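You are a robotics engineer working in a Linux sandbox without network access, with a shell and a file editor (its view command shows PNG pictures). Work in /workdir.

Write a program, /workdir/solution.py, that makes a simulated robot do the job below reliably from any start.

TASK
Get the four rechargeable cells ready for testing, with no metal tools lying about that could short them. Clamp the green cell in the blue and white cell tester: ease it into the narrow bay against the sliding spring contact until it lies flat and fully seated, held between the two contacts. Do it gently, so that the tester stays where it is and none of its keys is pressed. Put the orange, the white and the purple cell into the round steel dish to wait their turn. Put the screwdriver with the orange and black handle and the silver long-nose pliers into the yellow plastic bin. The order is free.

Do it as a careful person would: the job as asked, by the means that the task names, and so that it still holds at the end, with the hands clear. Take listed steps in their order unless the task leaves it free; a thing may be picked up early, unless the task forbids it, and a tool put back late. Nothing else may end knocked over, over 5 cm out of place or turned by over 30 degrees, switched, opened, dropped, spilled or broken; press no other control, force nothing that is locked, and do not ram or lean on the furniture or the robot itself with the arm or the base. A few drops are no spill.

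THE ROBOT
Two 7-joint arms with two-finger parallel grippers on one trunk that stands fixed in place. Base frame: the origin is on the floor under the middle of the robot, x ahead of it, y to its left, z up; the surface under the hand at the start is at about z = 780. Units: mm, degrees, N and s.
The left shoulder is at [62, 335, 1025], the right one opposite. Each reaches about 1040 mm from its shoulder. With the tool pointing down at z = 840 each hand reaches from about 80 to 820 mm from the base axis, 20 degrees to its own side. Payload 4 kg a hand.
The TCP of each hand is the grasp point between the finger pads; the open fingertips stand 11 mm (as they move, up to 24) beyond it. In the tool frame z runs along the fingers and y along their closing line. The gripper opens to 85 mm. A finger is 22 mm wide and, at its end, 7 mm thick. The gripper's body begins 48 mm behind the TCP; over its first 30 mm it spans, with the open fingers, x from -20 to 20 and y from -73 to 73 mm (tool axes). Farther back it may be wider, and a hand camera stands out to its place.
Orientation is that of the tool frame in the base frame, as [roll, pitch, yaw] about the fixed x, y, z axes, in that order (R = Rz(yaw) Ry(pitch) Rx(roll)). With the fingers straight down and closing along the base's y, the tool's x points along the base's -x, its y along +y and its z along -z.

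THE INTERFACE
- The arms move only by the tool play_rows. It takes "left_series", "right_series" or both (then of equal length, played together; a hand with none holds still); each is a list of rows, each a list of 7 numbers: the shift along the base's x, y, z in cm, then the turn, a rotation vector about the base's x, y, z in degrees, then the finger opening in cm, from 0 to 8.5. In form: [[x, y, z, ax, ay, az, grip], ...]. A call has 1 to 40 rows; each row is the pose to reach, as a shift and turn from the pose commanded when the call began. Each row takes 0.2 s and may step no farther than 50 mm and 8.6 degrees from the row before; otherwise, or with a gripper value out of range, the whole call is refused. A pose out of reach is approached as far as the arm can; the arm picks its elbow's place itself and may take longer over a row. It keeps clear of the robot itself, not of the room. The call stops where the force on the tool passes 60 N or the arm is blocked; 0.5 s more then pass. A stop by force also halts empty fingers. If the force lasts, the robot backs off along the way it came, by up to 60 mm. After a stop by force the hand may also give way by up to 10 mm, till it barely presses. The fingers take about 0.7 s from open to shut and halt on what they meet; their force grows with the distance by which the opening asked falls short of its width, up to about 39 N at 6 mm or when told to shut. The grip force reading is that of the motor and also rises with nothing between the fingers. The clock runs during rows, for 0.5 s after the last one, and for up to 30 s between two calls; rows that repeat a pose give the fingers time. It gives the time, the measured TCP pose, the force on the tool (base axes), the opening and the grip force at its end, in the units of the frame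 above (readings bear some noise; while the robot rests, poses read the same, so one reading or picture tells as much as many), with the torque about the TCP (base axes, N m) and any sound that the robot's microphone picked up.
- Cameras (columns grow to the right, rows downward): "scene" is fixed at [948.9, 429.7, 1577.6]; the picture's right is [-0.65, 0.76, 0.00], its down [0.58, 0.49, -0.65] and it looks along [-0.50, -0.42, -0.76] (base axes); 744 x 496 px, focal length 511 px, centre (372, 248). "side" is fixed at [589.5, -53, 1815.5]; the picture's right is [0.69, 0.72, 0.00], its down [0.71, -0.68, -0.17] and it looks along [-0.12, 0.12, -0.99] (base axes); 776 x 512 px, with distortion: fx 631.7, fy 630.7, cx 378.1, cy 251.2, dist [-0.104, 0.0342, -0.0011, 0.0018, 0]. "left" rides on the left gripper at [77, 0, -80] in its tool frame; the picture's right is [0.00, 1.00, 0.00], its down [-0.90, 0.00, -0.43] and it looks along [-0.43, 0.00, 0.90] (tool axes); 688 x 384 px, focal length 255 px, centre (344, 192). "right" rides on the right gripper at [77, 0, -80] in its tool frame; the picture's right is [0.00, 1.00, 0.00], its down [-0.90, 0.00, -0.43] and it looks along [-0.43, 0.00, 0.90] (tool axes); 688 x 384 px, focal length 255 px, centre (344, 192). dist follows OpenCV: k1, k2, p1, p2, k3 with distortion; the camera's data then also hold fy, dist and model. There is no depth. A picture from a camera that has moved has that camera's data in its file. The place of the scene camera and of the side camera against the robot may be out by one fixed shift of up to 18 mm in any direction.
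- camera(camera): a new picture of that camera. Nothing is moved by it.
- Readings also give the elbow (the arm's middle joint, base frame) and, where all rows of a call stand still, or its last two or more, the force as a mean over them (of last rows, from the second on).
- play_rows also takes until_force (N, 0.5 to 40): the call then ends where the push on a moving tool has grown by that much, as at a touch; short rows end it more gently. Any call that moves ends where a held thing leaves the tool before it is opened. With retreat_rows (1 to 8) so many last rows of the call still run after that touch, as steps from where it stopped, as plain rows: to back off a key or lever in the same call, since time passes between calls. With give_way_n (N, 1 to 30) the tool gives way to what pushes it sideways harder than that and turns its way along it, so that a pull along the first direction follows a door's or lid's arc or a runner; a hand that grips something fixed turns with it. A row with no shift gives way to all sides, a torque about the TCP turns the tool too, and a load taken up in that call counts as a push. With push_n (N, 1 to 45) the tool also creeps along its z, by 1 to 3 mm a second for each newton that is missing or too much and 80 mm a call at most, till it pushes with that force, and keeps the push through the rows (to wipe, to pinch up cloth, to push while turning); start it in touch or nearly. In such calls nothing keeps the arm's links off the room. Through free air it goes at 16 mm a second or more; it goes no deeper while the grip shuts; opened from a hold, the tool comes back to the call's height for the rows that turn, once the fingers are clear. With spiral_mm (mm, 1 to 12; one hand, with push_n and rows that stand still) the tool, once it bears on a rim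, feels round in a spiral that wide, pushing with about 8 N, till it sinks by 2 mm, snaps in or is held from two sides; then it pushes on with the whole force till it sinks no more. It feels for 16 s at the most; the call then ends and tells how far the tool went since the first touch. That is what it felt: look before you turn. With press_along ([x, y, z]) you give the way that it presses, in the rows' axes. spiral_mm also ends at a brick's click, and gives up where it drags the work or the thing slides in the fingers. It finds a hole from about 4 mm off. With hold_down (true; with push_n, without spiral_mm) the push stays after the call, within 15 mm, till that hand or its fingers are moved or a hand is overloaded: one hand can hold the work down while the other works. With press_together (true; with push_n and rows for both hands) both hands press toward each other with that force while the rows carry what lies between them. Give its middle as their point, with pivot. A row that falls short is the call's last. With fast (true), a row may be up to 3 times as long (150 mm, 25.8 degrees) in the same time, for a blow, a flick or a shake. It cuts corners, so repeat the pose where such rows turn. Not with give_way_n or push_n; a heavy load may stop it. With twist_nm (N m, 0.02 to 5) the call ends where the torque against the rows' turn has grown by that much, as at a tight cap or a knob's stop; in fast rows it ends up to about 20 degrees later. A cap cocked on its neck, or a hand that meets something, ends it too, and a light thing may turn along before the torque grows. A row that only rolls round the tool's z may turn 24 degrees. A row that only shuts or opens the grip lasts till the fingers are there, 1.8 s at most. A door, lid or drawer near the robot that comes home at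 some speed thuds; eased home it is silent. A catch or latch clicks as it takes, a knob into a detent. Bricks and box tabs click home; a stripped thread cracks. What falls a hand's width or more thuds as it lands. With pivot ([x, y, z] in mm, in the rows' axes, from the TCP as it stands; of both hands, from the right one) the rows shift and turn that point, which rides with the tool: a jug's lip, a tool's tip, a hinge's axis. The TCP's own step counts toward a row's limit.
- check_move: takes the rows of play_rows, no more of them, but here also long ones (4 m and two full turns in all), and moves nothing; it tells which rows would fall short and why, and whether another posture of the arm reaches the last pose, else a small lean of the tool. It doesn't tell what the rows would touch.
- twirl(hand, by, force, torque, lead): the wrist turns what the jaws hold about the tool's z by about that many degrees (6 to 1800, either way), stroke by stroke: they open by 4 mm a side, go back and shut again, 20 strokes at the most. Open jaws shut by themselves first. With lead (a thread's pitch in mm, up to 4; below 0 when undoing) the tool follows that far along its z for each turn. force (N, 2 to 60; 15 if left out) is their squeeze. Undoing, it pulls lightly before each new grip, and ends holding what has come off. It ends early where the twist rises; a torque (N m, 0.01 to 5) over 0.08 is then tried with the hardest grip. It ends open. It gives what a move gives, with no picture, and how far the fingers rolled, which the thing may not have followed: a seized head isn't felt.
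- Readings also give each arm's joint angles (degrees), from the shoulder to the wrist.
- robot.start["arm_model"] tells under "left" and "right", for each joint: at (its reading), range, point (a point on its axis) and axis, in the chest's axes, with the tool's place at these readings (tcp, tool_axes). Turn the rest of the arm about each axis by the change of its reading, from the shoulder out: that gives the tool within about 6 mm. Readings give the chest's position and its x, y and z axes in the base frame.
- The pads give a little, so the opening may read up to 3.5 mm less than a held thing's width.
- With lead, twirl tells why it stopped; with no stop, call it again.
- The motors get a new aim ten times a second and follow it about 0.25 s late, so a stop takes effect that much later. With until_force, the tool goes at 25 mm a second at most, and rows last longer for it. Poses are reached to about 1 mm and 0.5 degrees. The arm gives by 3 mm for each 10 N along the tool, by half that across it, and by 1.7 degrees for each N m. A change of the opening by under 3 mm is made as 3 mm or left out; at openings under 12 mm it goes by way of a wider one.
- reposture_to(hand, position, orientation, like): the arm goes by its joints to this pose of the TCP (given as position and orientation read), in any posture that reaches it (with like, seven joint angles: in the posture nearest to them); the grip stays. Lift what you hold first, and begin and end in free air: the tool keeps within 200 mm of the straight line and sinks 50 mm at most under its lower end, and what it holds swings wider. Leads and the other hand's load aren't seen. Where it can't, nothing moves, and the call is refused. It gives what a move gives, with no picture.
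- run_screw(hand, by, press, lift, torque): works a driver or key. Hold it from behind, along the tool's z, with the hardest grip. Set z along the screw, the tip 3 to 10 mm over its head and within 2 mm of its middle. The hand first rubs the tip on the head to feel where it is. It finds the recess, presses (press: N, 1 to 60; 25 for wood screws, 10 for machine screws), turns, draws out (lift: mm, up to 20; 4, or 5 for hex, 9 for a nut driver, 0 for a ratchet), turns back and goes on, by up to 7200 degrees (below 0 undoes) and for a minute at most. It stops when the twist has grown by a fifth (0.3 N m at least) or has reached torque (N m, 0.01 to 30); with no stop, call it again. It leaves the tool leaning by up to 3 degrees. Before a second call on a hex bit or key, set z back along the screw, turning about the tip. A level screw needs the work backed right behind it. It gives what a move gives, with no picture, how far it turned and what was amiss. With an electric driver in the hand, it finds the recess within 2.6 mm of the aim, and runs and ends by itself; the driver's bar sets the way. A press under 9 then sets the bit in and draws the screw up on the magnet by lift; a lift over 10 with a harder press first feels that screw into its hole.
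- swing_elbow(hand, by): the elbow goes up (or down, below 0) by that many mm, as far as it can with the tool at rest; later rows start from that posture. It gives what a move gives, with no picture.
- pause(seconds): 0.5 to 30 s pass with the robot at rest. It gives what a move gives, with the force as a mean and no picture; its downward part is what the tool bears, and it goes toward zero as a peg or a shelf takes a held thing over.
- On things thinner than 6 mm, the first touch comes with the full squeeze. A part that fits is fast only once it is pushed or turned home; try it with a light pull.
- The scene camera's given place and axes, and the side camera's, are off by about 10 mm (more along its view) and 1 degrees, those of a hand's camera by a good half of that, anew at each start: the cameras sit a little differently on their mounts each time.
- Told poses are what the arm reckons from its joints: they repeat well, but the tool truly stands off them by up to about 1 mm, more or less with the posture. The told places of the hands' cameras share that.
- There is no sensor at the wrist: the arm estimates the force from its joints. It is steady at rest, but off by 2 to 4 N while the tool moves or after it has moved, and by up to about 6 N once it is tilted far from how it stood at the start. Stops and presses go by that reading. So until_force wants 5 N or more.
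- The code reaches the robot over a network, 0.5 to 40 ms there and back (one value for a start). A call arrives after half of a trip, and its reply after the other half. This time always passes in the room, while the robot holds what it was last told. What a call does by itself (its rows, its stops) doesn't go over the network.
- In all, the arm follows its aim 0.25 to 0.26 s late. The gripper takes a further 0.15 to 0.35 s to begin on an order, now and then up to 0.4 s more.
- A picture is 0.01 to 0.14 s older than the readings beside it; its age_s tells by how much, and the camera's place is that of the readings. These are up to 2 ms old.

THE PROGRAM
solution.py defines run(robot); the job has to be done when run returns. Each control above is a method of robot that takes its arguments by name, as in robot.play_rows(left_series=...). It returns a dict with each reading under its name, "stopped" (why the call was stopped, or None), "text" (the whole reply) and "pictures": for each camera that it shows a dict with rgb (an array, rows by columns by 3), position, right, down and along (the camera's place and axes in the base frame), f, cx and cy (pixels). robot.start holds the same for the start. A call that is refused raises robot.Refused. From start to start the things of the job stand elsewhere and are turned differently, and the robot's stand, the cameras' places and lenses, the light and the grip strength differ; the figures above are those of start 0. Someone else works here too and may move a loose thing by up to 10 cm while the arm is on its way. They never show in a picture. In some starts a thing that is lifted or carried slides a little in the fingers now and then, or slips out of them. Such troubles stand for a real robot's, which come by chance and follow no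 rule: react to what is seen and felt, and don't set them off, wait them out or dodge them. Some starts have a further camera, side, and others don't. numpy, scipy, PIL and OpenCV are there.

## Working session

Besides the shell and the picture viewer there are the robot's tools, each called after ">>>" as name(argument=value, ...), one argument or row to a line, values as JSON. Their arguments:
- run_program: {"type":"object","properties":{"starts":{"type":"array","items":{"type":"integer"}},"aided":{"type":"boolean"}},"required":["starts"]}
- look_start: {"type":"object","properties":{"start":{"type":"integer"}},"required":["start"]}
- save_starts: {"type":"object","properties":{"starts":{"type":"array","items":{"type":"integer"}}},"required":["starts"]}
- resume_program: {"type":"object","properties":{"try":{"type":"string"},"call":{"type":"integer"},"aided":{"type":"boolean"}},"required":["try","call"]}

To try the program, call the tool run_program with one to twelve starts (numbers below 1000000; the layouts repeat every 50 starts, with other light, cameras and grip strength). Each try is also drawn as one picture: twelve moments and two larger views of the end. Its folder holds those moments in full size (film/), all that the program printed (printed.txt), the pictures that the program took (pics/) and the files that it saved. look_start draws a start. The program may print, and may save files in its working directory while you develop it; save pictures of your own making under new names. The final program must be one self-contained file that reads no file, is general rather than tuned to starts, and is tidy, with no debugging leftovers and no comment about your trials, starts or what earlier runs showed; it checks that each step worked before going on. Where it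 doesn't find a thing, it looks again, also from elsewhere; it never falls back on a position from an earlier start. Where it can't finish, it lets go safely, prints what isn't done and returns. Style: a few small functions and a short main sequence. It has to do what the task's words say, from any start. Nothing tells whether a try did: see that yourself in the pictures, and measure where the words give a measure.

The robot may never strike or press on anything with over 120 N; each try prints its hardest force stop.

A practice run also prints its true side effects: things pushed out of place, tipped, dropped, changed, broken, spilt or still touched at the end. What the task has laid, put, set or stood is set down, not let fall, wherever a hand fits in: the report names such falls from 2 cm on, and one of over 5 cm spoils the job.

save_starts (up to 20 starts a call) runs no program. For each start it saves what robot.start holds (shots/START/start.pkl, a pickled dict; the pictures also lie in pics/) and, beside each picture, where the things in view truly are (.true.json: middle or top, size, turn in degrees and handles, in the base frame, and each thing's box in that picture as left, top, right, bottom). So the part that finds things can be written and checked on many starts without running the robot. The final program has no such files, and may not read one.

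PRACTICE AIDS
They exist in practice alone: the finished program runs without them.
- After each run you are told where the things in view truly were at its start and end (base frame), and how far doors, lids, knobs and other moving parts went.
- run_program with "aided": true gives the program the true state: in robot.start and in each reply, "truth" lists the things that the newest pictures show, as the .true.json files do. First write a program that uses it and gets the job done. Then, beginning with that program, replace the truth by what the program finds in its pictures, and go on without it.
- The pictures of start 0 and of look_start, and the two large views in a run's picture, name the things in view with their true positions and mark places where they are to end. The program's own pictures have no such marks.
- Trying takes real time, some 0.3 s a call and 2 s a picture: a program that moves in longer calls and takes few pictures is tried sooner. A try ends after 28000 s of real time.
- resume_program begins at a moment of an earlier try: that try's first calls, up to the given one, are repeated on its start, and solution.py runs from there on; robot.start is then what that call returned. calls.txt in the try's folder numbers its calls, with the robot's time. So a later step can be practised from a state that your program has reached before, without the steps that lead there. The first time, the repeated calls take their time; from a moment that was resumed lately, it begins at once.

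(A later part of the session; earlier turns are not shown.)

>>> run_program(
  starts=[11,14,15,16,17,18,19,20],
  aided=true,
)

```text
start 11: the program ran to its end; ended at 1049 s after 396 calls; force stops 0; side effects: none; picture: runs/016_start11/film.png
truly, at the start (base frame, mm): green rechargeable cell middle [263.0, -72.0, 787.0], turned 7.0 degrees; cell tester bay top [414.0, -207.0, 798.0], turned -78.0 degrees; orange rechargeable cell middle [242.0, -138.0, 787.0], turned 51.0 degrees; steel parts dish middle [570.0, 110.0, 801.0], turned -90.0 degrees; white rechargeable cell middle [600.0, -150.0, 787.0], turned -90.0 degrees; purple rechargeable cell middle [425.0, -108.0, 787.0], turned 117.0 degrees; cross screwdriver middle [492.0, -6.0, 795.0], turned 2.0 degrees; hardware bin middle [335.0, 115.0, 842.0], turned -90.0 degrees; long-nose pliers middle [765.0, 166.0, 783.0], turned -78.0 degrees; tester off button middle [408.0, -229.0, 800.0], slid to -0.0 (shut 0.0, open 2.0); tester zero button middle [420.0, -226.0, 800.0], slid to -0.0 (shut 0.0, open 2.0); tester hold button middle [432.0, -225.0, 800.0], slid to -0.0 (shut 0.0, open 2.0); inlet wire middle [314.0, -343.0, 817.0]; tester test button middle [445.0, -223.0, 800.0], slid to -0.0 (shut 0.0, open 2.0); shielding bag with spare parts middle [356.0, -230.0, 786.0], turned -90.0 degrees; tester on button middle [459.0, -221.0, 800.0], slid to -0.0 (shut 0.0, open 2.0)
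truly, at the end (base frame, mm): green rechargeable cell middle [415.0, -206.0, 805.0], turned -78.0 degrees; cell tester bay top [414.0, -207.0, 798.0], turned -78.0 degrees; orange rechargeable cell middle [558.0, 78.0, 801.0], turned -30.0 degrees; steel parts dish middle [570.0, 110.0, 801.0], turned -90.0 degrees; white rechargeable cell middle [543.0, 127.0, 801.0], turned 36.0 degrees; purple rechargeable cell middle [599.0, 99.0, 801.0], turned 43.0 degrees; cross screwdriver middle [333.0, 97.0, 799.0], turned -22.0 degrees; hardware bin middle [335.0, 115.0, 842.0], turned -90.0 degrees; long-nose pliers middle [354.0, 97.0, 800.0], turned -92.0 degrees; red link wire middle [278.0, -560.0, 849.0]; red link wire middle [281.0, -549.0, 846.0]; black link wire middle [270.0, -556.0, 846.0]; sensor wire middle [347.0, -482.0, 835.0]; black link wire middle [284.0, -561.0, 839.0]; fan wire middle [316.0, -580.0, 839.0]; red meter wire middle [325.0, -586.0, 835.0]
truly, parts that move: tester off button slides from 0 (shut) to 2 (open) mm: -0 at the start, -0 to -0 on the way, -0 at the end; tester zero button slides from 0 (shut) to 2 (open) mm: -0 at the start, -0 to -0 on the way, -0 at the end; tester hold button slides from 0 (shut) to 2 (open) mm: -0 at the start, -0 to -0 on the way, -0 at the end; tester test button slides from 0 (shut) to 2 (open) mm: -0 at the start, -0 to -0 on the way, -0 at the end; tester on button slides from 0 (shut) to 2 (open) mm: -0 at the start, -0 to -0 on the way, -0 at the end; pliers handle turns from 0 (shut) to 28 (open) degrees: -0 at the start, -0 to 0.1 on the way, 0 at the end; alcohol spray trigger turns from 0 (shut) to 20 (open) degrees: -0 at the start, -0 to -0 on the way, -0 at the end; tester spring contact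 slides from 0 (shut) to 4 (open) mm: -0 at the start, -0 to 0.4 on the way, 0.4 at the end
pliers: the pliers is not where it was
pliers: it has slipped from the fingers
pliers: the pliers is not where it was
pliers: the pliers is not where it was
pliers: the pliers has moved
pliers: the pliers is not where it was
pliers: the pliers is not where it was
pliers: the pliers is not where it was
pliers: the pliers is not where it was
Not done: the pliers was not seen to be in the bin.

start 14: the program ran to its end; ended at 529 s after 214 calls; force stops 0; side effects: none; picture: runs/016_start14/film.png
truly, at the start (base frame, mm): green rechargeable cell middle [322.0, -75.0, 787.0], turned -123.0 degrees; cell tester bay top [464.0, -207.0, 798.0], turned -78.0 degrees; orange rechargeable cell middle [292.0, -132.0, 787.0], turned 142.0 degrees; steel parts dish middle [620.0, 110.0, 801.0], turned -90.0 degrees; white rechargeable cell middle [631.0, -135.0, 787.0], turned 8.0 degrees; purple rechargeable cell middle [420.0, -110.0, 787.0], turned -90.0 degrees; cross screwdriver middle [606.0, -41.0, 795.0], turned 22.0 degrees; hardware bin middle [385.0, 115.0, 842.0], turned -90.0 degrees; long-nose pliers middle [792.0, 80.0, 783.0], turned 174.0 degrees; tester off button middle [458.0, -229.0, 800.0], slid to -0.0 (shut 0.0, open 2.0); tester zero button middle [470.0, -226.0, 800.0], slid to -0.0 (shut 0.0, open 2.0); tester hold button middle [482.0, -225.0, 800.0], slid to -0.0 (shut 0.0, open 2.0); tester test button middle [495.0, -223.0, 800.0], slid to -0.0 (shut 0.0, open 2.0); inlet wire middle [364.0, -343.0, 817.0]; tester on button middle [509.0, -221.0, 800.0], slid to -0.0 (shut 0.0, open 2.0); earth wire middle [375.0, -333.0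, 806.0]
truly, at the end (base frame, mm): green rechargeable cell middle [465.0, -209.0, 805.0], turned -77.0 degrees; cell tester bay top [465.0, -209.0, 798.0], turned -77.0 degrees; orange rechargeable cell middle [632.0, 134.0, 801.0], turned -177.0 degrees; steel parts dish middle [620.0, 110.0, 801.0], turned -90.0 degrees; white rechargeable cell middle [583.0, 117.0, 801.0], turned -139.0 degrees; purple rechargeable cell middle [631.0, 87.0, 801.0], turned -118.0 degrees; cross screwdriver middle [388.0, 127.0, 803.0], turned 21.0 degrees; hardware bin middle [385.0, 115.0, 842.0], turned -90.0 degrees; long-nose pliers middle [366.0, 134.0, 787.0], turned -81.0 degrees; black link wire middle [320.0, -556.0, 846.0]; red link wire middle [328.0, -560.0, 849.0]; red link wire middle [331.0, -549.0, 846.0]; black link wire middle [334.0, -561.0, 839.0]; yellow control board middle [273.0, -550.0, 815.0], turned -90.0 degrees; sensor wire middle [397.0, -482.0, 835.0]; fan wire middle [366.0, -580.0, 839.0]
truly, parts that move: tester off button slides from 0 (shut) to 2 (open) mm: -0 at the start, -0 to -0 on the way, -0 at the end; tester zero button slides from 0 (shut) to 2 (open) mm: -0 at the start, -0 to -0 on the way, -0 at the end; tester hold button slides from 0 (shut) to 2 (open) mm: -0 at the start, -0 to -0 on the way, -0 at the end; tester test button slides from 0 (shut) to 2 (open) mm: -0 at the start, -0 to -0 on the way, -0 at the end; tester on button slides from 0 (shut) to 2 (open) mm: -0 at the start, -0 to -0 on the way, -0 at the end; pliers handle turns from 0 (shut) to 28 (open) degrees: -0 at the start, -0 to 2.2 on the way, 2.1 at the end; mains fan rotor turns from 0 (shut) to 360 (open) degrees: -0 at the start, -0 to -0 on the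 way, -0 at the end; tester spring contact slides from 0 (shut) to 4 (open) mm: -0 at the start, -0 to 0.7 on the way, 0.4 at the end

start 15: the program ran to its end; ended at 545 s after 222 calls; force stops 0; side effects: none; picture: runs/016_start15/film.png
truly, at the start (base frame, mm): green rechargeable cell middle [312.0, 17.0, 787.0], turned -115.0 degrees; cell tester bay top [464.0, -107.0, 798.0], turned -78.0 degrees; orange rechargeable cell middle [338.0, -42.0, 787.0], turned -53.0 degrees; steel parts dish middle [620.0, 210.0, 801.0], turned -90.0 degrees; white rechargeable cell middle [646.0, -40.0, 787.0], turned 8.0 degrees; purple rechargeable cell middle [420.0, -10.0, 787.0], turned -90.0 degrees; cross screwdriver middle [580.0, 60.0, 795.0], turned -10.0 degrees; hardware bin middle [367.0, 216.0, 842.0], turned -104.0 degrees; long-nose pliers middle [760.0, 140.0, 783.0], turned 0.0 degrees; inlet wire middle [364.0, -243.0, 817.0]; mains fan rotor middle [323.0, -203.0, 800.0], turned to -0.0 degrees (shut 0.0, open 360.0); earth wire middle [375.0, -233.0, 806.0]; brown live wire middle [362.0, -246.0, 806.0]; tester off button middle [458.0, -129.0, 800.0], slid to -0.0 (shut 0.0, open 2.0); tester zero button middle [470.0, -126.0, 800.0], slid to -0.0 (shut 0.0, open 2.0); shielding bag with spare parts middle [406.0, -130.0, 786.0], turned -90.0 degrees
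truly, at the end (base frame, mm): green rechargeable cell middle [465.0, -106.0, 805.0], turned -78.0 degrees; cell tester bay top [464.0, -107.0, 798.0], turned -78.0 degrees; orange rechargeable cell middle [591.0, 184.0, 801.0], turned -10.0 degrees; steel parts dish middle [620.0, 210.0, 801.0], turned -90.0 degrees; white rechargeable cell middle [649.0, 208.0, 801.0], turned -88.0 degrees; purple rechargeable cell middle [589.0, 239.0, 801.0], turned -10.0 degrees; cross screwdriver middle [353.0, 186.0, 799.0], turned -39.0 degrees; hardware bin middle [367.0, 216.0, 842.0], turned -104.0 degrees; long-nose pliers middle [386.0, 217.0, 787.0], turned 53.0 degrees; red link wire middle [328.0, -460.0, 849.0]; black link wire middle [320.0, -456.0, 846.0]; red link wire middle [331.0, -449.0, 846.0]; black link wire middle [334.0, -461.0, 839.0]; fan wire middle [366.0, -480.0, 839.0]; yellow control board middle [273.0, -450.0, 815.0], turned -90.0 degrees; red meter wire middle [375.0, -486.0, 835.0]
truly, parts that move: mains fan rotor turns from 0 (shut) to 360 (open) degrees: -0 at the start, -0 to -0 on the way, -0 at the end; tester off button slides from 0 (shut) to 2 (open) mm: -0 at the start, -0 to -0 on the way, -0 at the end; tester zero button slides from 0 (shut) to 2 (open) mm: -0 at the start, -0 to -0 on the way, -0 at the end; pliers handle turns from 0 (shut) to 28 (open) degrees: -0 at the start, -0 to -0 on the way, -0 at the end; tester on button slides from 0 (shut) to 2 (open) mm: -0 at the start, -0 to -0 on the way, -0 at the end; tester test button slides from 0 (shut) to 2 (open) mm: -0 at the start, -0 to -0 on the way, -0 at the end; tester hold button slides from 0 (shut) to 2 (open) mm: -0 at the start, -0 to -0 on the way, -0 at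 the end; tester spring contact slides from 0 (shut) to 4 (open) mm: -0 at the start, -0 to 0.6 on the way, 0.5 at the end

start 16: the program ran to its end; ended at 621 s after 245 calls; force stops 0; side effects: none; picture: runs/016_start16/film.png
truly, at the start (base frame, mm): green rechargeable cell middle [267.0, 20.0, 787.0], turned 140.0 degrees; cell tester bay top [414.0, -157.0, 798.0], turned -78.0 degrees; orange rechargeable cell middle [285.0, -75.0, 787.0], turned 176.0 degrees; steel parts dish middle [562.0, 169.0, 801.0], turned -39.0 degrees; white rechargeable cell middle [611.0, -99.0, 787.0], turned -165.0 degrees; purple rechargeable cell middle [389.0, -69.0, 787.0], turned 126.0 degrees; cross screwdriver middle [530.0, 10.0, 795.0], turned -10.0 degrees; hardware bin middle [305.0, 166.0, 842.0], turned -74.0 degrees; long-nose pliers middle [734.0, 71.0, 783.0], turned 10.0 degrees; tester off button middle [408.0, -179.0, 800.0], slid to -0.0 (shut 0.0, open 2.0); inlet wire middle [314.0, -293.0, 817.0]; tester zero button middle [420.0, -176.0, 800.0], slid to -0.0 (shut 0.0, open 2.0); tester hold button middle [432.0, -175.0, 800.0], slid to -0.0 (shut 0.0, open 2.0); tester test button middle [445.0, -173.0, 800.0], slid to -0.0 (shut 0.0, open 2.0); earth wire middle [325.0, -283.0, 806.0]; shielding bag with spare parts middle [356.0, -180.0, 786.0], turned -90.0 degrees
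truly, at the end (base frame, mm): green rechargeable cell middle [415.0, -156.0, 805.0], turned 102.0 degrees; cell tester bay top [414.0, -158.0, 798.0], turned -78.0 degrees; orange rechargeable cell middle [593.0, 179.0, 801.0], turned 3.0 degrees; steel parts dish middle [562.0, 169.0, 801.0], turned -39.0 degrees; white rechargeable cell middle [555.0, 140.0, 801.0], turned -37.0 degrees; purple rechargeable cell middle [553.0, 205.0, 801.0], turned -37.0 degrees; cross screwdriver middle [313.0, 135.0, 795.0], turned 3.0 degrees; hardware bin middle [305.0, 166.0, 842.0], turned -74.0 degrees; long-nose pliers middle [311.0, 186.0, 787.0], turned 102.0 degrees; red link wire middle [278.0, -510.0, 849.0]; black link wire middle [270.0, -506.0, 846.0]; red link wire middle [281.0, -499.0, 846.0]; black link wire middle [284.0, -511.0, 839.0]; fan wire middle [316.0, -530.0, 839.0]; sensor wire middle [347.0, -432.0, 835.0]; red meter wire middle [325.0, -536.0, 835.0]
truly, parts that move: tester off button slides from 0 (shut) to 2 (open) mm: -0 at the start, -0 to -0 on the way, -0 at the end; tester zero button slides from 0 (shut) to 2 (open) mm: -0 at the start, -0 to -0 on the way, -0 at the end; tester hold button slides from 0 (shut) to 2 (open) mm: -0 at the start, -0 to -0 on the way, -0 at the end; tester test button slides from 0 (shut) to 2 (open) mm: -0 at the start, -0 to -0 on the way, -0 at the end; alcohol spray trigger turns from 0 (shut) to 20 (open) degrees: -0 at the start, -0 to -0 on the way, -0 at the end; pliers handle turns from 0 (shut) to 28 (open) degrees: -0 at the start, -0 to -0 on the way, -0 at the end; tester on button slides from 0 (shut) to 2 (open) mm: -0 at the start, -0 to -0 on the way, -0 at the end; tester spring contact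 slides from 0 (shut) to 4 (open) mm: -0 at the start, -0 to 0.5 on the way, 0.5 at the end
pliers: it has slipped from the fingers
screwdriver: it has slipped from the fingers
screwdriver: the screwdriver has moved

start 17: the program ran to its end; ended at 514 s after 212 calls; force stops 0; side effects: none; picture: runs/016_start17/film.png
truly, at the start (base frame, mm): green rechargeable cell middle [365.0, 59.0, 787.0], turned 65.0 degrees; cell tester bay top [464.0, -107.0, 798.0], turned -78.0 degrees; orange rechargeable cell middle [336.0, -37.0, 787.0], turned 141.0 degrees; steel parts dish middle [620.0, 210.0, 801.0], turned -90.0 degrees; white rechargeable cell middle [630.0, -40.0, 787.0], turned -21.0 degrees; purple rechargeable cell middle [420.0, -10.0, 787.0], turned -90.0 degrees; cross screwdriver middle [530.0, 38.0, 795.0], turned 2.0 degrees; hardware bin middle [385.0, 215.0, 842.0], turned -90.0 degrees; long-nose pliers middle [760.0, 140.0, 783.0], turned 0.0 degrees; inlet wire middle [364.0, -243.0, 817.0]; tester spring contact middle [440.0, -112.0, 804.0], slid to -0.0 (shut 0.0, open 4.0); mains fan rotor middle [323.0, -203.0, 800.0], turned to -0.0 degrees (shut 0.0, open 360.0); earth wire middle [375.0, -233.0, 806.0]; brown live wire middle [362.0, -246.0, 806.0]; tester off button middle [458.0, -129.0, 800.0], slid to -0.0 (shut 0.0, open 2.0); tester zero button middle [470.0, -126.0, 800.0], slid to -0.0 (shut 0.0, open 2.0)
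truly, at the end (base frame, mm): green rechargeable cell middle [465.0, -107.0, 805.0], turned 102.0 degrees; cell tester bay top [465.0, -108.0, 798.0], turned -78.0 degrees; orange rechargeable cell middle [629.0, 182.0, 801.0], turned -97.0 degrees; steel parts dish middle [620.0, 210.0, 801.0], turned -90.0 degrees; white rechargeable cell middle [590.0, 211.0, 801.0], turned 43.0 degrees; purple rechargeable cell middle [656.0, 213.0, 801.0], turned -136.0 degrees; cross screwdriver middle [382.0, 243.0, 799.0], turned 24.0 degrees; hardware bin middle [385.0, 215.0, 842.0], turned -90.0 degrees; long-nose pliers middle [398.0, 233.0, 787.0], turned 87.0 degrees; red link wire middle [328.0, -460.0, 849.0]; black link wire middle [320.0, -456.0, 846.0]; red link wire middle [331.0, -449.0, 846.0]; black link wire middle [334.0, -461.0, 839.0]; fan wire middle [366.0, -480.0, 839.0]; yellow control board middle [273.0, -450.0, 815.0], turned -90.0 degrees; red meter wire middle [375.0, -486.0, 835.0]
truly, parts that move: tester spring contact slides from 0 (shut) to 4 (open) mm: -0 at the start, -0 to 0.5 on the way, 0.5 at the end; mains fan rotor turns from 0 (shut) to 360 (open) degrees: -0 at the start, -0 to -0 on the way, -0 at the end; tester off button slides from 0 (shut) to 2 (open) mm: -0 at the start, -0 to -0 on the way, -0 at the end; tester zero button slides from 0 (shut) to 2 (open) mm: -0 at the start, -0 to -0 on the way, -0 at the end; pliers handle turns from 0 (shut) to 28 (open) degrees: -0 at the start, -0 to 0.8 on the way, 0.8 at the end; tester on button slides from 0 (shut) to 2 (open) mm: -0 at the start, -0 to -0 on the way, -0 at the end; tester test button slides from 0 (shut) to 2 (open) mm: -0 at the start, -0 to -0 on the way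, -0 at the end; tester hold button slides from 0 (shut) to 2 (open) mm: -0 at the start, -0 to -0 on the way, -0 at the end

start 18: the program ran to its end; ended at 505 s after 214 calls; force stops 0; side effects: none; picture: runs/016_start18/film.png
truly, at the start (base frame, mm): green rechargeable cell middle [267.0, -27.0, 787.0], turned 80.0 degrees; cell tester bay top [414.0, -207.0, 798.0], turned -78.0 degrees; orange rechargeable cell middle [287.0, -112.0, 787.0], turned -150.0 degrees; steel parts dish middle [545.0, 124.0, 801.0], turned 47.0 degrees; white rechargeable cell middle [600.0, -150.0, 787.0], turned -90.0 degrees; purple rechargeable cell middle [353.0, -94.0, 787.0], turned 7.0 degrees; cross screwdriver middle [541.0, -77.0, 795.0], turned -20.0 degrees; hardware bin middle [300.0, 115.0, 842.0], turned -95.0 degrees; long-nose pliers middle [792.0, 155.0, 783.0], turned 69.0 degrees; tester off button middle [408.0, -229.0, 800.0], slid to -0.0 (shut 0.0, open 2.0); tester zero button middle [420.0, -226.0, 800.0], slid to -0.0 (shut 0.0, open 2.0); inlet wire middle [314.0, -343.0, 817.0]; tester hold button middle [432.0, -225.0, 800.0], slid to -0.0 (shut 0.0, open 2.0); tester test button middle [445.0, -223.0, 800.0], slid to -0.0 (shut 0.0, open 2.0); earth wire middle [325.0, -333.0, 806.0]; shielding bag with spare parts middle [356.0, -230.0, 786.0], turned -90.0 degrees
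truly, at the end (base frame, mm): green rechargeable cell middle [415.0, -206.0, 805.0], turned 102.0 degrees; cell tester bay top [414.0, -207.0, 798.0], turned -78.0 degrees; orange rechargeable cell middle [523.0, 111.0, 801.0], turned 87.0 degrees; steel parts dish middle [545.0, 124.0, 801.0], turned 47.0 degrees; white rechargeable cell middle [585.0, 131.0, 801.0], turned -38.0 degrees; purple rechargeable cell middle [557.0, 150.0, 801.0], turned -59.0 degrees; cross screwdriver middle [297.0, 163.0, 792.0], turned 2.0 degrees; hardware bin middle [300.0, 115.0, 842.0], turned -95.0 degrees; long-nose pliers middle [311.0, 132.0, 787.0], turned 83.0 degrees; red link wire middle [278.0, -560.0, 849.0]; red link wire middle [281.0, -549.0, 846.0]; black link wire middle [270.0, -556.0, 846.0]; sensor wire middle [347.0, -482.0, 835.0]; black link wire middle [284.0, -561.0, 839.0]; fan wire middle [316.0, -580.0, 839.0]; red meter wire middle [325.0, -586.0, 835.0]
truly, parts that move: tester off button slides from 0 (shut) to 2 (open) mm: -0 at the start, -0 to -0 on the way, -0 at the end; tester zero button slides from 0 (shut) to 2 (open) mm: -0 at the start, -0 to -0 on the way, -0 at the end; tester hold button slides from 0 (shut) to 2 (open) mm: -0 at the start, -0 to -0 on the way, -0 at the end; tester test button slides from 0 (shut) to 2 (open) mm: -0 at the start, -0 to -0 on the way, -0 at the end; pliers handle turns from 0 (shut) to 28 (open) degrees: -0 at the start, -0 to 0.3 on the way, 0 at the end; tester on button slides from 0 (shut) to 2 (open) mm: -0 at the start, -0 to -0 on the way, -0 at the end; alcohol spray trigger turns from 0 (shut) to 20 (open) degrees: -0 at the start, -0 to -0 on the way, -0 at the end; tester spring contact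 slides from 0 (shut) to 4 (open) mm: -0 at the start, -0 to 0.5 on the way, 0.5 at the end

start 19: the program ran to its end; ended at 653 s after 262 calls; force stops 0; side effects: none; picture: runs/016_start19/film.png
truly, at the start (base frame, mm): green rechargeable cell middle [296.0, 24.0, 787.0], turned -175.0 degrees; cell tester bay top [414.0, -107.0, 798.0], turned -78.0 degrees; orange rechargeable cell middle [260.0, -30.0, 787.0], turned -90.0 degrees; steel parts dish middle [570.0, 210.0, 801.0], turned -90.0 degrees; white rechargeable cell middle [604.0, -65.0, 787.0], turned 114.0 degrees; purple rechargeable cell middle [370.0, -10.0, 787.0], turned -90.0 degrees; cross screwdriver middle [530.0, 60.0, 795.0], turned -10.0 degrees; hardware bin middle [335.0, 215.0, 842.0], turned -90.0 degrees; long-nose pliers middle [714.0, 191.0, 783.0], turned -171.0 degrees; tester off button middle [408.0, -129.0, 800.0], slid to -0.0 (shut 0.0, open 2.0); tester zero button middle [420.0, -126.0, 800.0], slid to -0.0 (shut 0.0, open 2.0); tester hold button middle [432.0, -125.0, 800.0], slid to -0.0 (shut 0.0, open 2.0); tester test button middle [445.0, -123.0, 800.0], slid to -0.0 (shut 0.0, open 2.0); tester on button middle [459.0, -121.0, 800.0], slid to -0.0 (shut 0.0, open 2.0); inlet wire middle [314.0, -243.0, 817.0]; shielding bag with spare parts middle [356.0, -130.0, 786.0], turned -90.0 degrees
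truly, at the end (base frame, mm): green rechargeable cell middle [415.0, -107.0, 805.0], turned 102.0 degrees; cell tester bay top [414.0, -107.0, 798.0], turned -78.0 degrees; orange rechargeable cell middle [560.0, 178.0, 801.0], turned -169.0 degrees; steel parts dish middle [570.0, 210.0, 801.0], turned -90.0 degrees; white rechargeable cell middle [598.0, 214.0, 801.0], turned 110.0 degrees; purple rechargeable cell middle [538.0, 237.0, 801.0], turned -7.0 degrees; cross screwdriver middle [333.0, 164.0, 797.0], turned -167.0 degrees; hardware bin middle [335.0, 215.0, 842.0], turned -90.0 degrees; long-nose pliers middle [310.0, 213.0, 787.0], turned -121.0 degrees; red link wire middle [278.0, -460.0, 849.0]; black link wire middle [270.0, -456.0, 846.0]; red link wire middle [281.0, -449.0, 846.0]; black link wire middle [284.0, -461.0, 839.0]; fan wire middle [316.0, -480.0, 839.0]; red meter wire middle [325.0, -486.0, 835.0]; black meter wire middle [328.0, -487.0, 834.0]
truly, parts that move: tester off button slides from 0 (shut) to 2 (open) mm: -0 at the start, -0 to -0 on the way, -0 at the end; tester zero button slides from 0 (shut) to 2 (open) mm: -0 at the start, -0 to -0 on the way, -0 at the end; tester hold button slides from 0 (shut) to 2 (open) mm: -0 at the start, -0 to -0 on the way, -0 at the end; tester test button slides from 0 (shut) to 2 (open) mm: -0 at the start, -0 to -0 on the way, -0 at the end; tester on button slides from 0 (shut) to 2 (open) mm: -0 at the start, -0 to -0 on the way, -0 at the end; alcohol spray trigger turns from 0 (shut) to 20 (open) degrees: -0 at the start, -0 to -0 on the way, -0 at the end; pliers handle turns from 0 (shut) to 28 (open) degrees: -0 at the start, -0 to -0 on the way, 0 at the end; mains fan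 rotor turns from 0 (shut) to 360 (open) degrees: -0 at the start, -0 to -0 on the way, -0 at the end
screwdriver: the hand met something
screwdriver: the hand met something
screwdriver: the arm cannot go there (it found no way there; nothing moved)
screwdriver: the arm cannot go there (it found no way there; nothing moved)
screwdriver: the arm cannot go there (it found no way there; nothing moved)
screwdriver: the arm cannot go there (it found no way there; nothing moved)
screwdriver: the arm cannot go there (it found no way there; nothing moved)
screwdriver: the arm cannot go there (it found no way there; nothing moved)

start 20: the program ran to its end; ended at 1375 s after 592 calls; force stops 0; side effects: none; picture: runs/016_start20/film.png
truly, at the start (base frame, mm): green rechargeable cell middle [260.0, -29.0, 787.0], turned 1.0 degrees; cell tester bay top [414.0, -207.0, 798.0], turned -78.0 degrees; orange rechargeable cell middle [257.0, -149.0, 787.0], turned -91.0 degrees; steel parts dish middle [570.0, 110.0, 801.0], turned -90.0 degrees; white rechargeable cell middle [583.0, -159.0, 787.0], turned -109.0 degrees; purple rechargeable cell middle [423.0, -109.0, 787.0], turned 55.0 degrees; cross screwdriver middle [541.0, -9.0, 795.0], turned -173.0 degrees; hardware bin middle [335.0, 115.0, 842.0], turned -90.0 degrees; long-nose pliers middle [710.0, 40.0, 783.0], turned 0.0 degrees; tester hold button middle [432.0, -225.0, 800.0], slid to -0.0 (shut 0.0, open 2.0); tester zero button middle [420.0, -226.0, 800.0], slid to -0.0 (shut 0.0, open 2.0); tester test button middle [445.0, -223.0, 800.0], slid to -0.0 (shut 0.0, open 2.0); tester off button middle [408.0, -229.0, 800.0], slid to -0.0 (shut 0.0, open 2.0); tester on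 button middle [459.0, -221.0, 800.0], slid to -0.0 (shut 0.0, open 2.0); blue and white cell tester middle [455.0, -210.0, 795.0], turned -90.0 degrees; shielding bag with spare parts middle [356.0, -230.0, 786.0], turned -90.0 degrees
truly, at the end (base frame, mm): green rechargeable cell middle [418.0, -196.0, 809.0], turned -91.0 degrees; cell tester bay top [422.0, -200.0, 798.0], turned -84.0 degrees; orange rechargeable cell middle [560.0, 91.0, 801.0], turned 51.0 degrees; steel parts dish middle [570.0, 110.0, 801.0], turned -90.0 degrees; white rechargeable cell middle [552.0, 139.0, 801.0], turned -12.0 degrees; purple rechargeable cell middle [602.0, 83.0, 801.0], turned -11.0 degrees; cross screwdriver middle [341.0, 83.0, 799.0], turned -22.0 degrees; hardware bin middle [335.0, 115.0, 842.0], turned -90.0 degrees; long-nose pliers middle [360.0, 129.0, 787.0], turned 78.0 degrees; red link wire middle [278.0, -560.0, 849.0]; red link wire middle [281.0, -549.0, 846.0]; black link wire middle [270.0, -556.0, 846.0]; sensor wire middle [347.0, -482.0, 835.0]; black link wire middle [284.0, -561.0, 839.0]; fan wire middle [316.0, -580.0, 839.0]; red meter wire middle [325.0, -586.0, 835.0]
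truly, parts that move: tester hold button slides from 0 (shut) to 2 (open) mm: -0 at the start, -0 to -0 on the way, -0 at the end; tester zero button slides from 0 (shut) to 2 (open) mm: -0 at the start, -0 to -0 on the way, -0 at the end; tester test button slides from 0 (shut) to 2 (open) mm: -0 at the start, -0 to -0 on the way, -0 at the end; tester off button slides from 0 (shut) to 2 (open) mm: -0 at the start, -0 to -0 on the way, -0 at the end; tester on button slides from 0 (shut) to 2 (open) mm: -0 at the start, -0 to -0 on the way, -0 at the end; pliers handle turns from 0 (shut) to 28 (open) degrees: -0 at the start, -0 to 15 on the way, -0 at the end; alcohol spray trigger turns from 0 (shut) to 20 (open) degrees: -0 at the start, -0 to -0 on the way, -0 at the end; tester spring contact slides from 0 (shut) to 4 (open) mm: -0 at the start, -0 to -0 on the way, -0 at the end
pliers: the fingers did not take it
pliers: the pliers has moved
green cell: the green cell is not where it was
green cell: it does not look right from near by
green cell: the green cell is not where it was
green cell: it does not look right from near by
green cell: it does not look right from near by
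green cell: the fingers did not take it
green cell: it does not look right from near by
green cell: the green cell is not where it was
green cell: the fingers did not take it
green cell: it has slid in the fingers
green cell: it met the edge of the bay
green cell: it met the edge of the bay
Not done: the green cell was not seen to be in the tester.
```

```bash
cd /workdir; grep -n "JOB green" -A95 runs/016_start20/log.txt | grep -v "SPOT \(bin\|dish\|purple\|orange\|white\|screw\|pliers\)" | cut -c1-170 | head -100; grep "FIT mount\|REAL" runs/016*/log.txt
```

```text
309:JOB green cell
310-    GRASP left 8.0 [-0.   0.  27.5] [ 0. -0.  0.] 14
311-    GRASP right 6.7 [-5.3  0.  26.9] [  0.  15. 180.] 14
312-   433.1 left pick_up/travel/park/swing [ 249.9  449.9 1149.7] gap 85.2 F [ 0.  -0.1  1. ] j7 5.1  
313-   436.5 right transfer/pick_up/travel/swing [261.  -34.3 989.9] gap 84.9 F [ 1.3 -1.7 -1.1] j7 49.3  
314-   438.4 right transfer/pick_up/set_grip/move [261.1 -34.5 989.9] gap 30.3 F [ 1.3 -1.8 -1. ] j7 49.4  
315-LOOK 49 transfer/pick_up/confirm/look
317-    SPOT green cell 0.97 [260.4 -30.4 780. ] 91.6 err [-1.4 -0.4  0. ] 0.6  
320-   445.1 right transfer/pick_up/lower/move [260.3 -35.4 857. ] gap 30.3 F [ 0.9  0.4 -0.1] j7 44.1  
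321-LOOK 50 transfer/pick_up/confirm/look
323-    SPOT green cell 0.98 [260.4 -29.5 780. ] 91.2 err [-0.5 -0.4  0. ] 0.2  
326-   448.5 right transfer/transfer/pick_up/move [260.1 -35.1 847. ] gap 30.3 F [ 1.  -0.6 -0.3] j7 43.5  
327-   450.6 right transfer/pick_up/lower/move [260.6 -35.  807.2] gap 30.3 F [1.9 0.5 0.9] j7 42.5  
328-   452.3 right transfer/pick_up/set_grip/move [260.7 -34.9 807.1] gap 14.4 F [1.8 0.4 0.7] j7 42.5  
329-   453.6 right transfer/pick_up/lift/move [260.5 -34.9 852.5] gap 14.4 F [-0.5  0.1 -1.8] j7 43.3  
330-   454.9 right transfer/pick_up/lift/move [340.7 -35.2 876.4] gap 14.4 F [ 0.4 -0.4  1. ] j7 52.9  
331-   456.1 right pick_up/lift/rise/move [340.  -35.2 907.1] gap 14.4 F [ 0.9  0.1 -1. ] j7 53.2  
332-   457.2 right pick_up/lift/rise/move [340.2 -35.2 990. ] gap 14.4 F [ 0.6 -1.5 -1.3] j7 54.0  
333-LOOK 51 transfer/pick_up/lift/look
334-    FIT gauge [ 0.6  -0.14 -0.21] 0.92
335-   461.4 right seat/approach/travel/swing [ 412.1 -206.5  989.9] gap 14.4 F [ 2.2  2.  -1. ] j7 -13.1  
336-LOOK 52 seat/approach/confirm/look
337-    FIT gauge [-2.   0.7  2.3] 0.92
338-    SPOT tester 0.98 [ 414.2 -207.   780. ] 11.7 err [0.2 0.  0. ] 0.2  
339-   466.8 right seat/approach/lower/move [ 411.8 -208.   872.7] gap 14.4 F [-1.  -1.2 -1.1] j7 -19.7  
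340-LOOK 53 seat/approach/confirm/look
341-    FIT gauge [ 0.44 -0.18 -0.35] 0.95
342-    SPOT tester 0.97 [ 414.1 -207.6  780. ] 11.8 err [ 0.  -0.6  0. ] 0.3  
343-   467.6 right transfer/transfer/seat/move [ 410.9 -207.8  858.6] gap 14.4 F [ 0.3  0.7 -0.7] j7 -21.3  
344-   469.2 right transfer/seat/lower/move [ 410.7 -208.1  832.5] gap 14.4 F [ 1.5  0.1 -0.7] j7 -23.2  
345-   470.3 right transfer/transfer/seat/move [ 412.2 -208.1  832.5] gap 14.4 F [ 0.7  0.2 -1.1] j7 -23.1  
346-   471.8 right transfer/transfer/seat/move [ 411.1 -208.   830.3] gap 14.4 F [ 0.9  0.8 -0.1] j7 -28.1  
347-   473.3 right transfer/transfer/seat/move [ 409.3 -208.2  830.5] gap 14.1 F [1.7 0.  6.8] j7 -34.5  
348-   475.5 right seat/release/set_grip/move [ 409.  -208.4  830.6] gap 21.9 F [ 1.3  0.6 -0.2] j7 -34.5  
349-   476.6 right transfer/transfer/seat/move [ 408.8 -208.8  852.6] gap 21.9 F [ 0.1 -0.4 -0.9] j7 -31.9  
350-   478.3 right seat/press/set_grip/move [ 408.8 -208.7  852.6] gap 0.0 F [ 0.2 -0.4 -0.9] j7 -31.9  
351-   479.4 right transfer/seat/press/move [ 414.2 -208.1  851.2] gap 0.0 F [ 0.9  0.4 -0.2] j7 -19.3  
352-   481.5 right transfer/seat/press/move [ 414.5 -207.1  843.5] gap 0.0 F [-3.  -1.7 23.1] j7 -19.8  
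353-   482.6 right transfer/seat/press/move [ 413.5 -208.   876.5] gap 0.0 F [ 0.7 -0.1 -0.1] j7 -17.9  
354-   484.9 right seat/press/set_grip/move [ 413.7 -207.9  876.3] gap 85.2 F [0.6 0.  0. ] j7 -17.9  
355-   486.0 right travel/swing/rise/move [ 414.3 -207.5  906.7] gap 85.2 F [ 1.1 -0.5 -1.7] j7 -16.3  
356-   487.1 right travel/swing/rise/move [ 413.7 -207.7  990.7] gap 85.2 F [ 0.8 -0.1  0. ] j7 -12.8  
357-   491.6 right seat/check_seat/travel/swing [ 413.9 -207.7  989.9] gap 85.2 F [ 0.4 -1.  -1.1] j7 -87.6  
358-   497.5 right check_seat/travel/lower/move [ 413.9 -207.5  854.8] gap 85.2 F [ 0.3 -0.8  0.9] j7 -86.3  
359-LOOK 54 transfer/seat/check_seat/look
360-   498.7 right travel/swing/rise/move [ 413.7 -207.9  885.1] gap 85.2 F [ 0.7 -0.7 -1.7] j7 -86.5  
361-   499.8 right travel/swing/rise/move [ 413.9 -207.6  990.3] gap 85.2 F [ 1.2 -1.2  0.4] j7 -87.6  
362-   508.2 right seat/check_seat/travel/swing [ 414.3 -207.7  990. ] gap 85.2 F [ 0.1 -0.4 -1.9] j7 65.6  
363-   514.1 right check_seat/travel/lower/move [ 414.  -207.3  854.6] gap 85.2 F [0.7 0.4 0.8] j7 56.6  
364-LOOK 55 transfer/seat/check_seat/look
365-    SPOT tester 0.90 [ 415.6 -207.4  780. ] 11.6 err [ 0.5 -0.6  0. ] 0.1  
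366-    FIT seat [-0.7 -0.6  5.7 -1.6 13.4] 0.93
367-    SPOT green cell 0.76 [ 413.3 -203.2  798. ] -2.3 err [-0.8  4.1 -5. ] -16.3 BAD  
368-   517.0 right seat/press/set_grip/move [ 414.  -207.4  855. ] gap 0.0 F [0.7 0.6 0.7] j7 56.6  
369-   520.1 right transfer/seat/press/move [ 416.1 -207.2  851.1] gap 0.0 F [0.1 0.3 1. ] j7 -3.4  
370-   522.2 right transfer/seat/press/move [ 416.3 -207.   843.1] gap 0.0 F [-1.8 -1.2 22. ] j7 -3.0  
371-   523.3 right transfer/seat/press/move [ 415.9 -207.4  876.3] gap 0.0 F [ 0.4  0.4 -0.3] j7 -3.9  
372-   525.6 right seat/press/set_grip/move [ 415.8 -207.3  876.5] gap 85.2 F [ 0.5  0.6 -0.2] j7 -3.9  
373-   526.7 right travel/swing/rise/move [ 415.5 -207.5  906.3] gap 85.2 F [ 1.9 -0.1  0. ] j7 -4.4  
374-   527.8 right travel/swing/rise/move [ 415.4 -207.1  989.9] gap 85.2 F [ 0.1 -1.  -0.9] j7 -5.6  
375-   532.7 right seat/check_seat/travel/swing [ 415.5 -207.2  990. ] gap 85.2 F [ 0.5 -0.2  0.4] j7 -88.0  
376-   538.5 right check_seat/travel/lower/move [ 415.9 -207.2  854.9] gap 85.2 F [ 0.8 -0.8  1.1] j7 -87.0  
377-LOOK 56 transfer/seat/check_seat/look
378-   539.7 right travel/swing/rise/move [ 415.4 -207.5  885.6] gap 85.2 F [ 1.3 -0.2 -2.2] j7 -87.2  
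379-   540.8 right travel/swing/rise/move [ 415.2 -206.9  990.6] gap 85.2 F [ 2.  -2.2 -0.4] j7 -87.9  
380-   549.3 right seat/check_seat/travel/swing [ 415.7 -207.4  989.5] gap 85.2 F [ 1.5  0.2 -0.7] j7 65.6  
381-   555.2 right check_seat/travel/lower/move [ 415.7 -207.   855.1] gap 85.2 F [1.8 0.  0.2] j7 56.8  
382-LOOK 57 transfer/seat/check_seat/look
383-    SPOT tester 0.90 [ 415.9 -207.3  780. ] 11.6 err [ 0.8 -0.5  0. ] 0.1  
384-    FIT seat [-0.5 -0.3  5.2 -1.2 13.3] 0.89
385-    SPOT green cell 0.77 [ 415.8 -212.5  798. ] 22.7 err [-1.5 -5.3 -5. ] 8.7 BAD JUMP 10 
386-    GRASP left 4.1 [-0.  0. 30.] [ 0. -0.  0.] 14
387-    GRASP right 4.1 [ 0. -0. 30.] [  0.  -0. 180.] 14
388-   557.7 right travel/swing/rise/move [ 415.4 -207.7  885. ] gap 85.2 F [ 1.3 -0.6 -0.6] j7 59.1  
389-   558.8 right travel/swing/rise/move [ 415.1 -207.   989.9] gap 85.2 F [-0.4  0.5 -0.4] j7 66.0  
390-   562.8 right transfer/pick_up/travel/swing [ 415.7 -212.5  990.2] gap 85.2 F [ 0.6 -0.3  0.8] j7 1.9  
391-   564.9 right transfer/pick_up/set_grip/move [ 415.7 -212.5  990.2] gap 30.0 F [ 0.6 -0.3  0.8] j7 2.0  
392-LOOK 58 transfer/pick_up/confirm/look
393-    SPOT tester 0.96 [ 415.8 -207.2  780. ] 11.7 err [ 0.7 -0.4  0. ] 0.2  
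394-    SPOT green cell 0.72 [ 416.1 -208.2  798. ] 11.6 err [-0.2 -1.2 -5. ] -2.4  
395-   570.1 right transfer/pick_up/lower/move [ 416.1 -208.3  878. ] gap 30.0 F [1.6 0.9 0.1] j7 -12.7  
396-LOOK 59 transfer/pick_up/confirm/look
397-    SPOT tester 0.96 [ 415.9 -207.2  780. ] 11.8 err [ 0.9 -0.3  0. ] 0.3  
398-    SPOT green cell 0.73 [ 415.1 -208.2  798. ] 11.3 err [-1.2 -1.  -5. ] -2.7  
399-   571.1 right transfer/transfer/pick_up/move [ 414.9 -208.3  867.6] gap 30.0 F [1.4 0.9 0.2] j7 -13.5  
400-   573.2 right transfer/pick_up/lower/move [ 414.6 -207.6  827.9] gap 30.0 F [ 1.5 -0.3  0.6] j7 -14.9  
401-   575.0 right transfer/pick_up/set_grip/move [ 415.5 -208.   828.7] gap 13.5 F [2.2 0.1 2.2] j7 -14.7  
402-   576.3 right transfer/pick_up/lift/move [ 414.5 -208.2  873.4] gap 13.5 F [ 0.  -0.3 -1.4] j7 -13.3  
403-   577.2 right transfer/pick_up/lift/move [ 452.  -208.5  897.9] gap 13.5 F [-0.4 -0.5 -1.5] j7 -11.0  
404-   578.3 right pick_up/lift/rise/move [ 451.4 -208.1  989.8] gap 13.5 F [ 0.6  2.3 -1.5] j7 -9.4  
--
657:JOB green cell
658-   995.6 left travel/swing/rise/move [521.6  93.  990.2] gap 85.2 F [1.8 0.3 1.7] j7 -59.2  
659-   997.9 left scan/overlook/travel/swing [347.2 122.9 990.2] gap 85.2 F [0.8 0.8 2.1] j7 -91.0  
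660-   998.8 left overlook/travel/lower/move [347.8 123.  980.1] gap 85.2 F [1.4 0.4 2.3] j7 -91.8  
661-LOOK 104 survey/scan/overlook/look
662-   1002.7 left scan/overlook/travel/swing [683.1  75.7 989.6] gap 85.2 F [-0.1 -0.6  2.8] j7 -60.7  
663-   1003.6 left overlook/travel/lower/move [683.   75.7 980.3] gap 85.2 F [0.4 0.9 2.2] j7 -60.7  
664-LOOK 105 survey/scan/overlook/look
665-   1007.9 left overlook/travel/park/swing [ 249.7  450.  1149.9] gap 85.2 F [1.4 0.  1.5] j7 4.8  
runs/016_start11/log.txt:    FIT mount [-4.9  0.8  0.7  0.2  7.6 -9.4 -0.7  0.3  0.1] 0.91
runs/016_start11/log.txt:    FIT mount [ 4.2 -2.3  0.3  0.9 -3.2  0.2 -0.3  0.5  0. ] 0.95
runs/016_start11/log.txt:REAL 1017.4 CPU 170.6
runs/016_start14/log.txt:    FIT mount [-2.3  3.   0.5  1.   2.7  2.3 -0.5 -0.1 -0.2] 0.92
runs/016_start14/log.txt:    FIT mount [ 4.7 -2.   0.3 -1.6 -3.9  2.4 -0.3  0.4  0.1] 0.96
runs/016_start14/log.txt:REAL 527.7 CPU 59.9
runs/016_start15/log.txt:    FIT mount [-0.3 -4.4  0.8  3.4 -1.   7.2 -0.7  0.1  0.6] 0.89
runs/016_start15/log.txt:    FIT mount [-2.5 -2.   1.   3.7  1.4  4.1 -0.9  0.  -0.1] 0.96
runs/016_start15/log.txt:REAL 543.2 CPU 64.4
runs/016_start16/log.txt:    FIT mount [-0.6  2.1 -0.3  1.8  1.5  5.4  0.3 -0.4  0.1] 0.92
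runs/016_start16/log.txt:    FIT mount [ 0.6 -3.3  0.6 -0.5 -1.  -9.3 -0.4  0.7 -0.4] 0.96
runs/016_start16/log.txt:REAL 628.0 CPU 76.7
runs/016_start17/log.txt:    FIT mount [-2.7  4.   0.2 -0.4  6.9 -7.5 -0.3  0.   0.2] 0.87
runs/016_start17/log.txt:    FIT mount [-0.1 -6.5 -0.   3.1 -0.5 -0.1  0.1  0.5 -0.2] 0.96
runs/016_start17/log.txt:REAL 528.0 CPU 64.1
runs/016_start18/log.txt:    FIT mount [ 3.3  1.5  0.1 -4.3 -3.1 -1.1  0.   0.2 -0.3] 0.93
runs/016_start18/log.txt:    FIT mount [-5.7  0.  -0.2 -0.8  4.9 -9.3  0.2  0.1 -0.2] 0.93
runs/016_start18/log.txt:REAL 517.9 CPU 58.5
runs/016_start19/log.txt:    FIT mount [ 3.1 -3.1  0.7 -0.7 -1.5 -3.6 -0.7  0.1  0.5] 0.88
runs/016_start19/log.txt:    FIT mount [ -1.   -0.1  -0.6  -2.6  -1.4 -13.2   0.8   0.2  -0.5] 0.95
runs/016_start19/log.txt:REAL 679.5 CPU 85.2
runs/016_start20/log.txt:    FIT mount [-1.5  3.5 -0.  -1.7  3.7 -2.   0.1  0.1 -0.1] 0.92
runs/016_start20/log.txt:    FIT mount [ 6.2  1.5 -0.6 -0.5 -7.7 -2.7  0.6  0.  -0. ] 0.95
runs/016_start20/log.txt:REAL 1277.3 CPU 106.5
```

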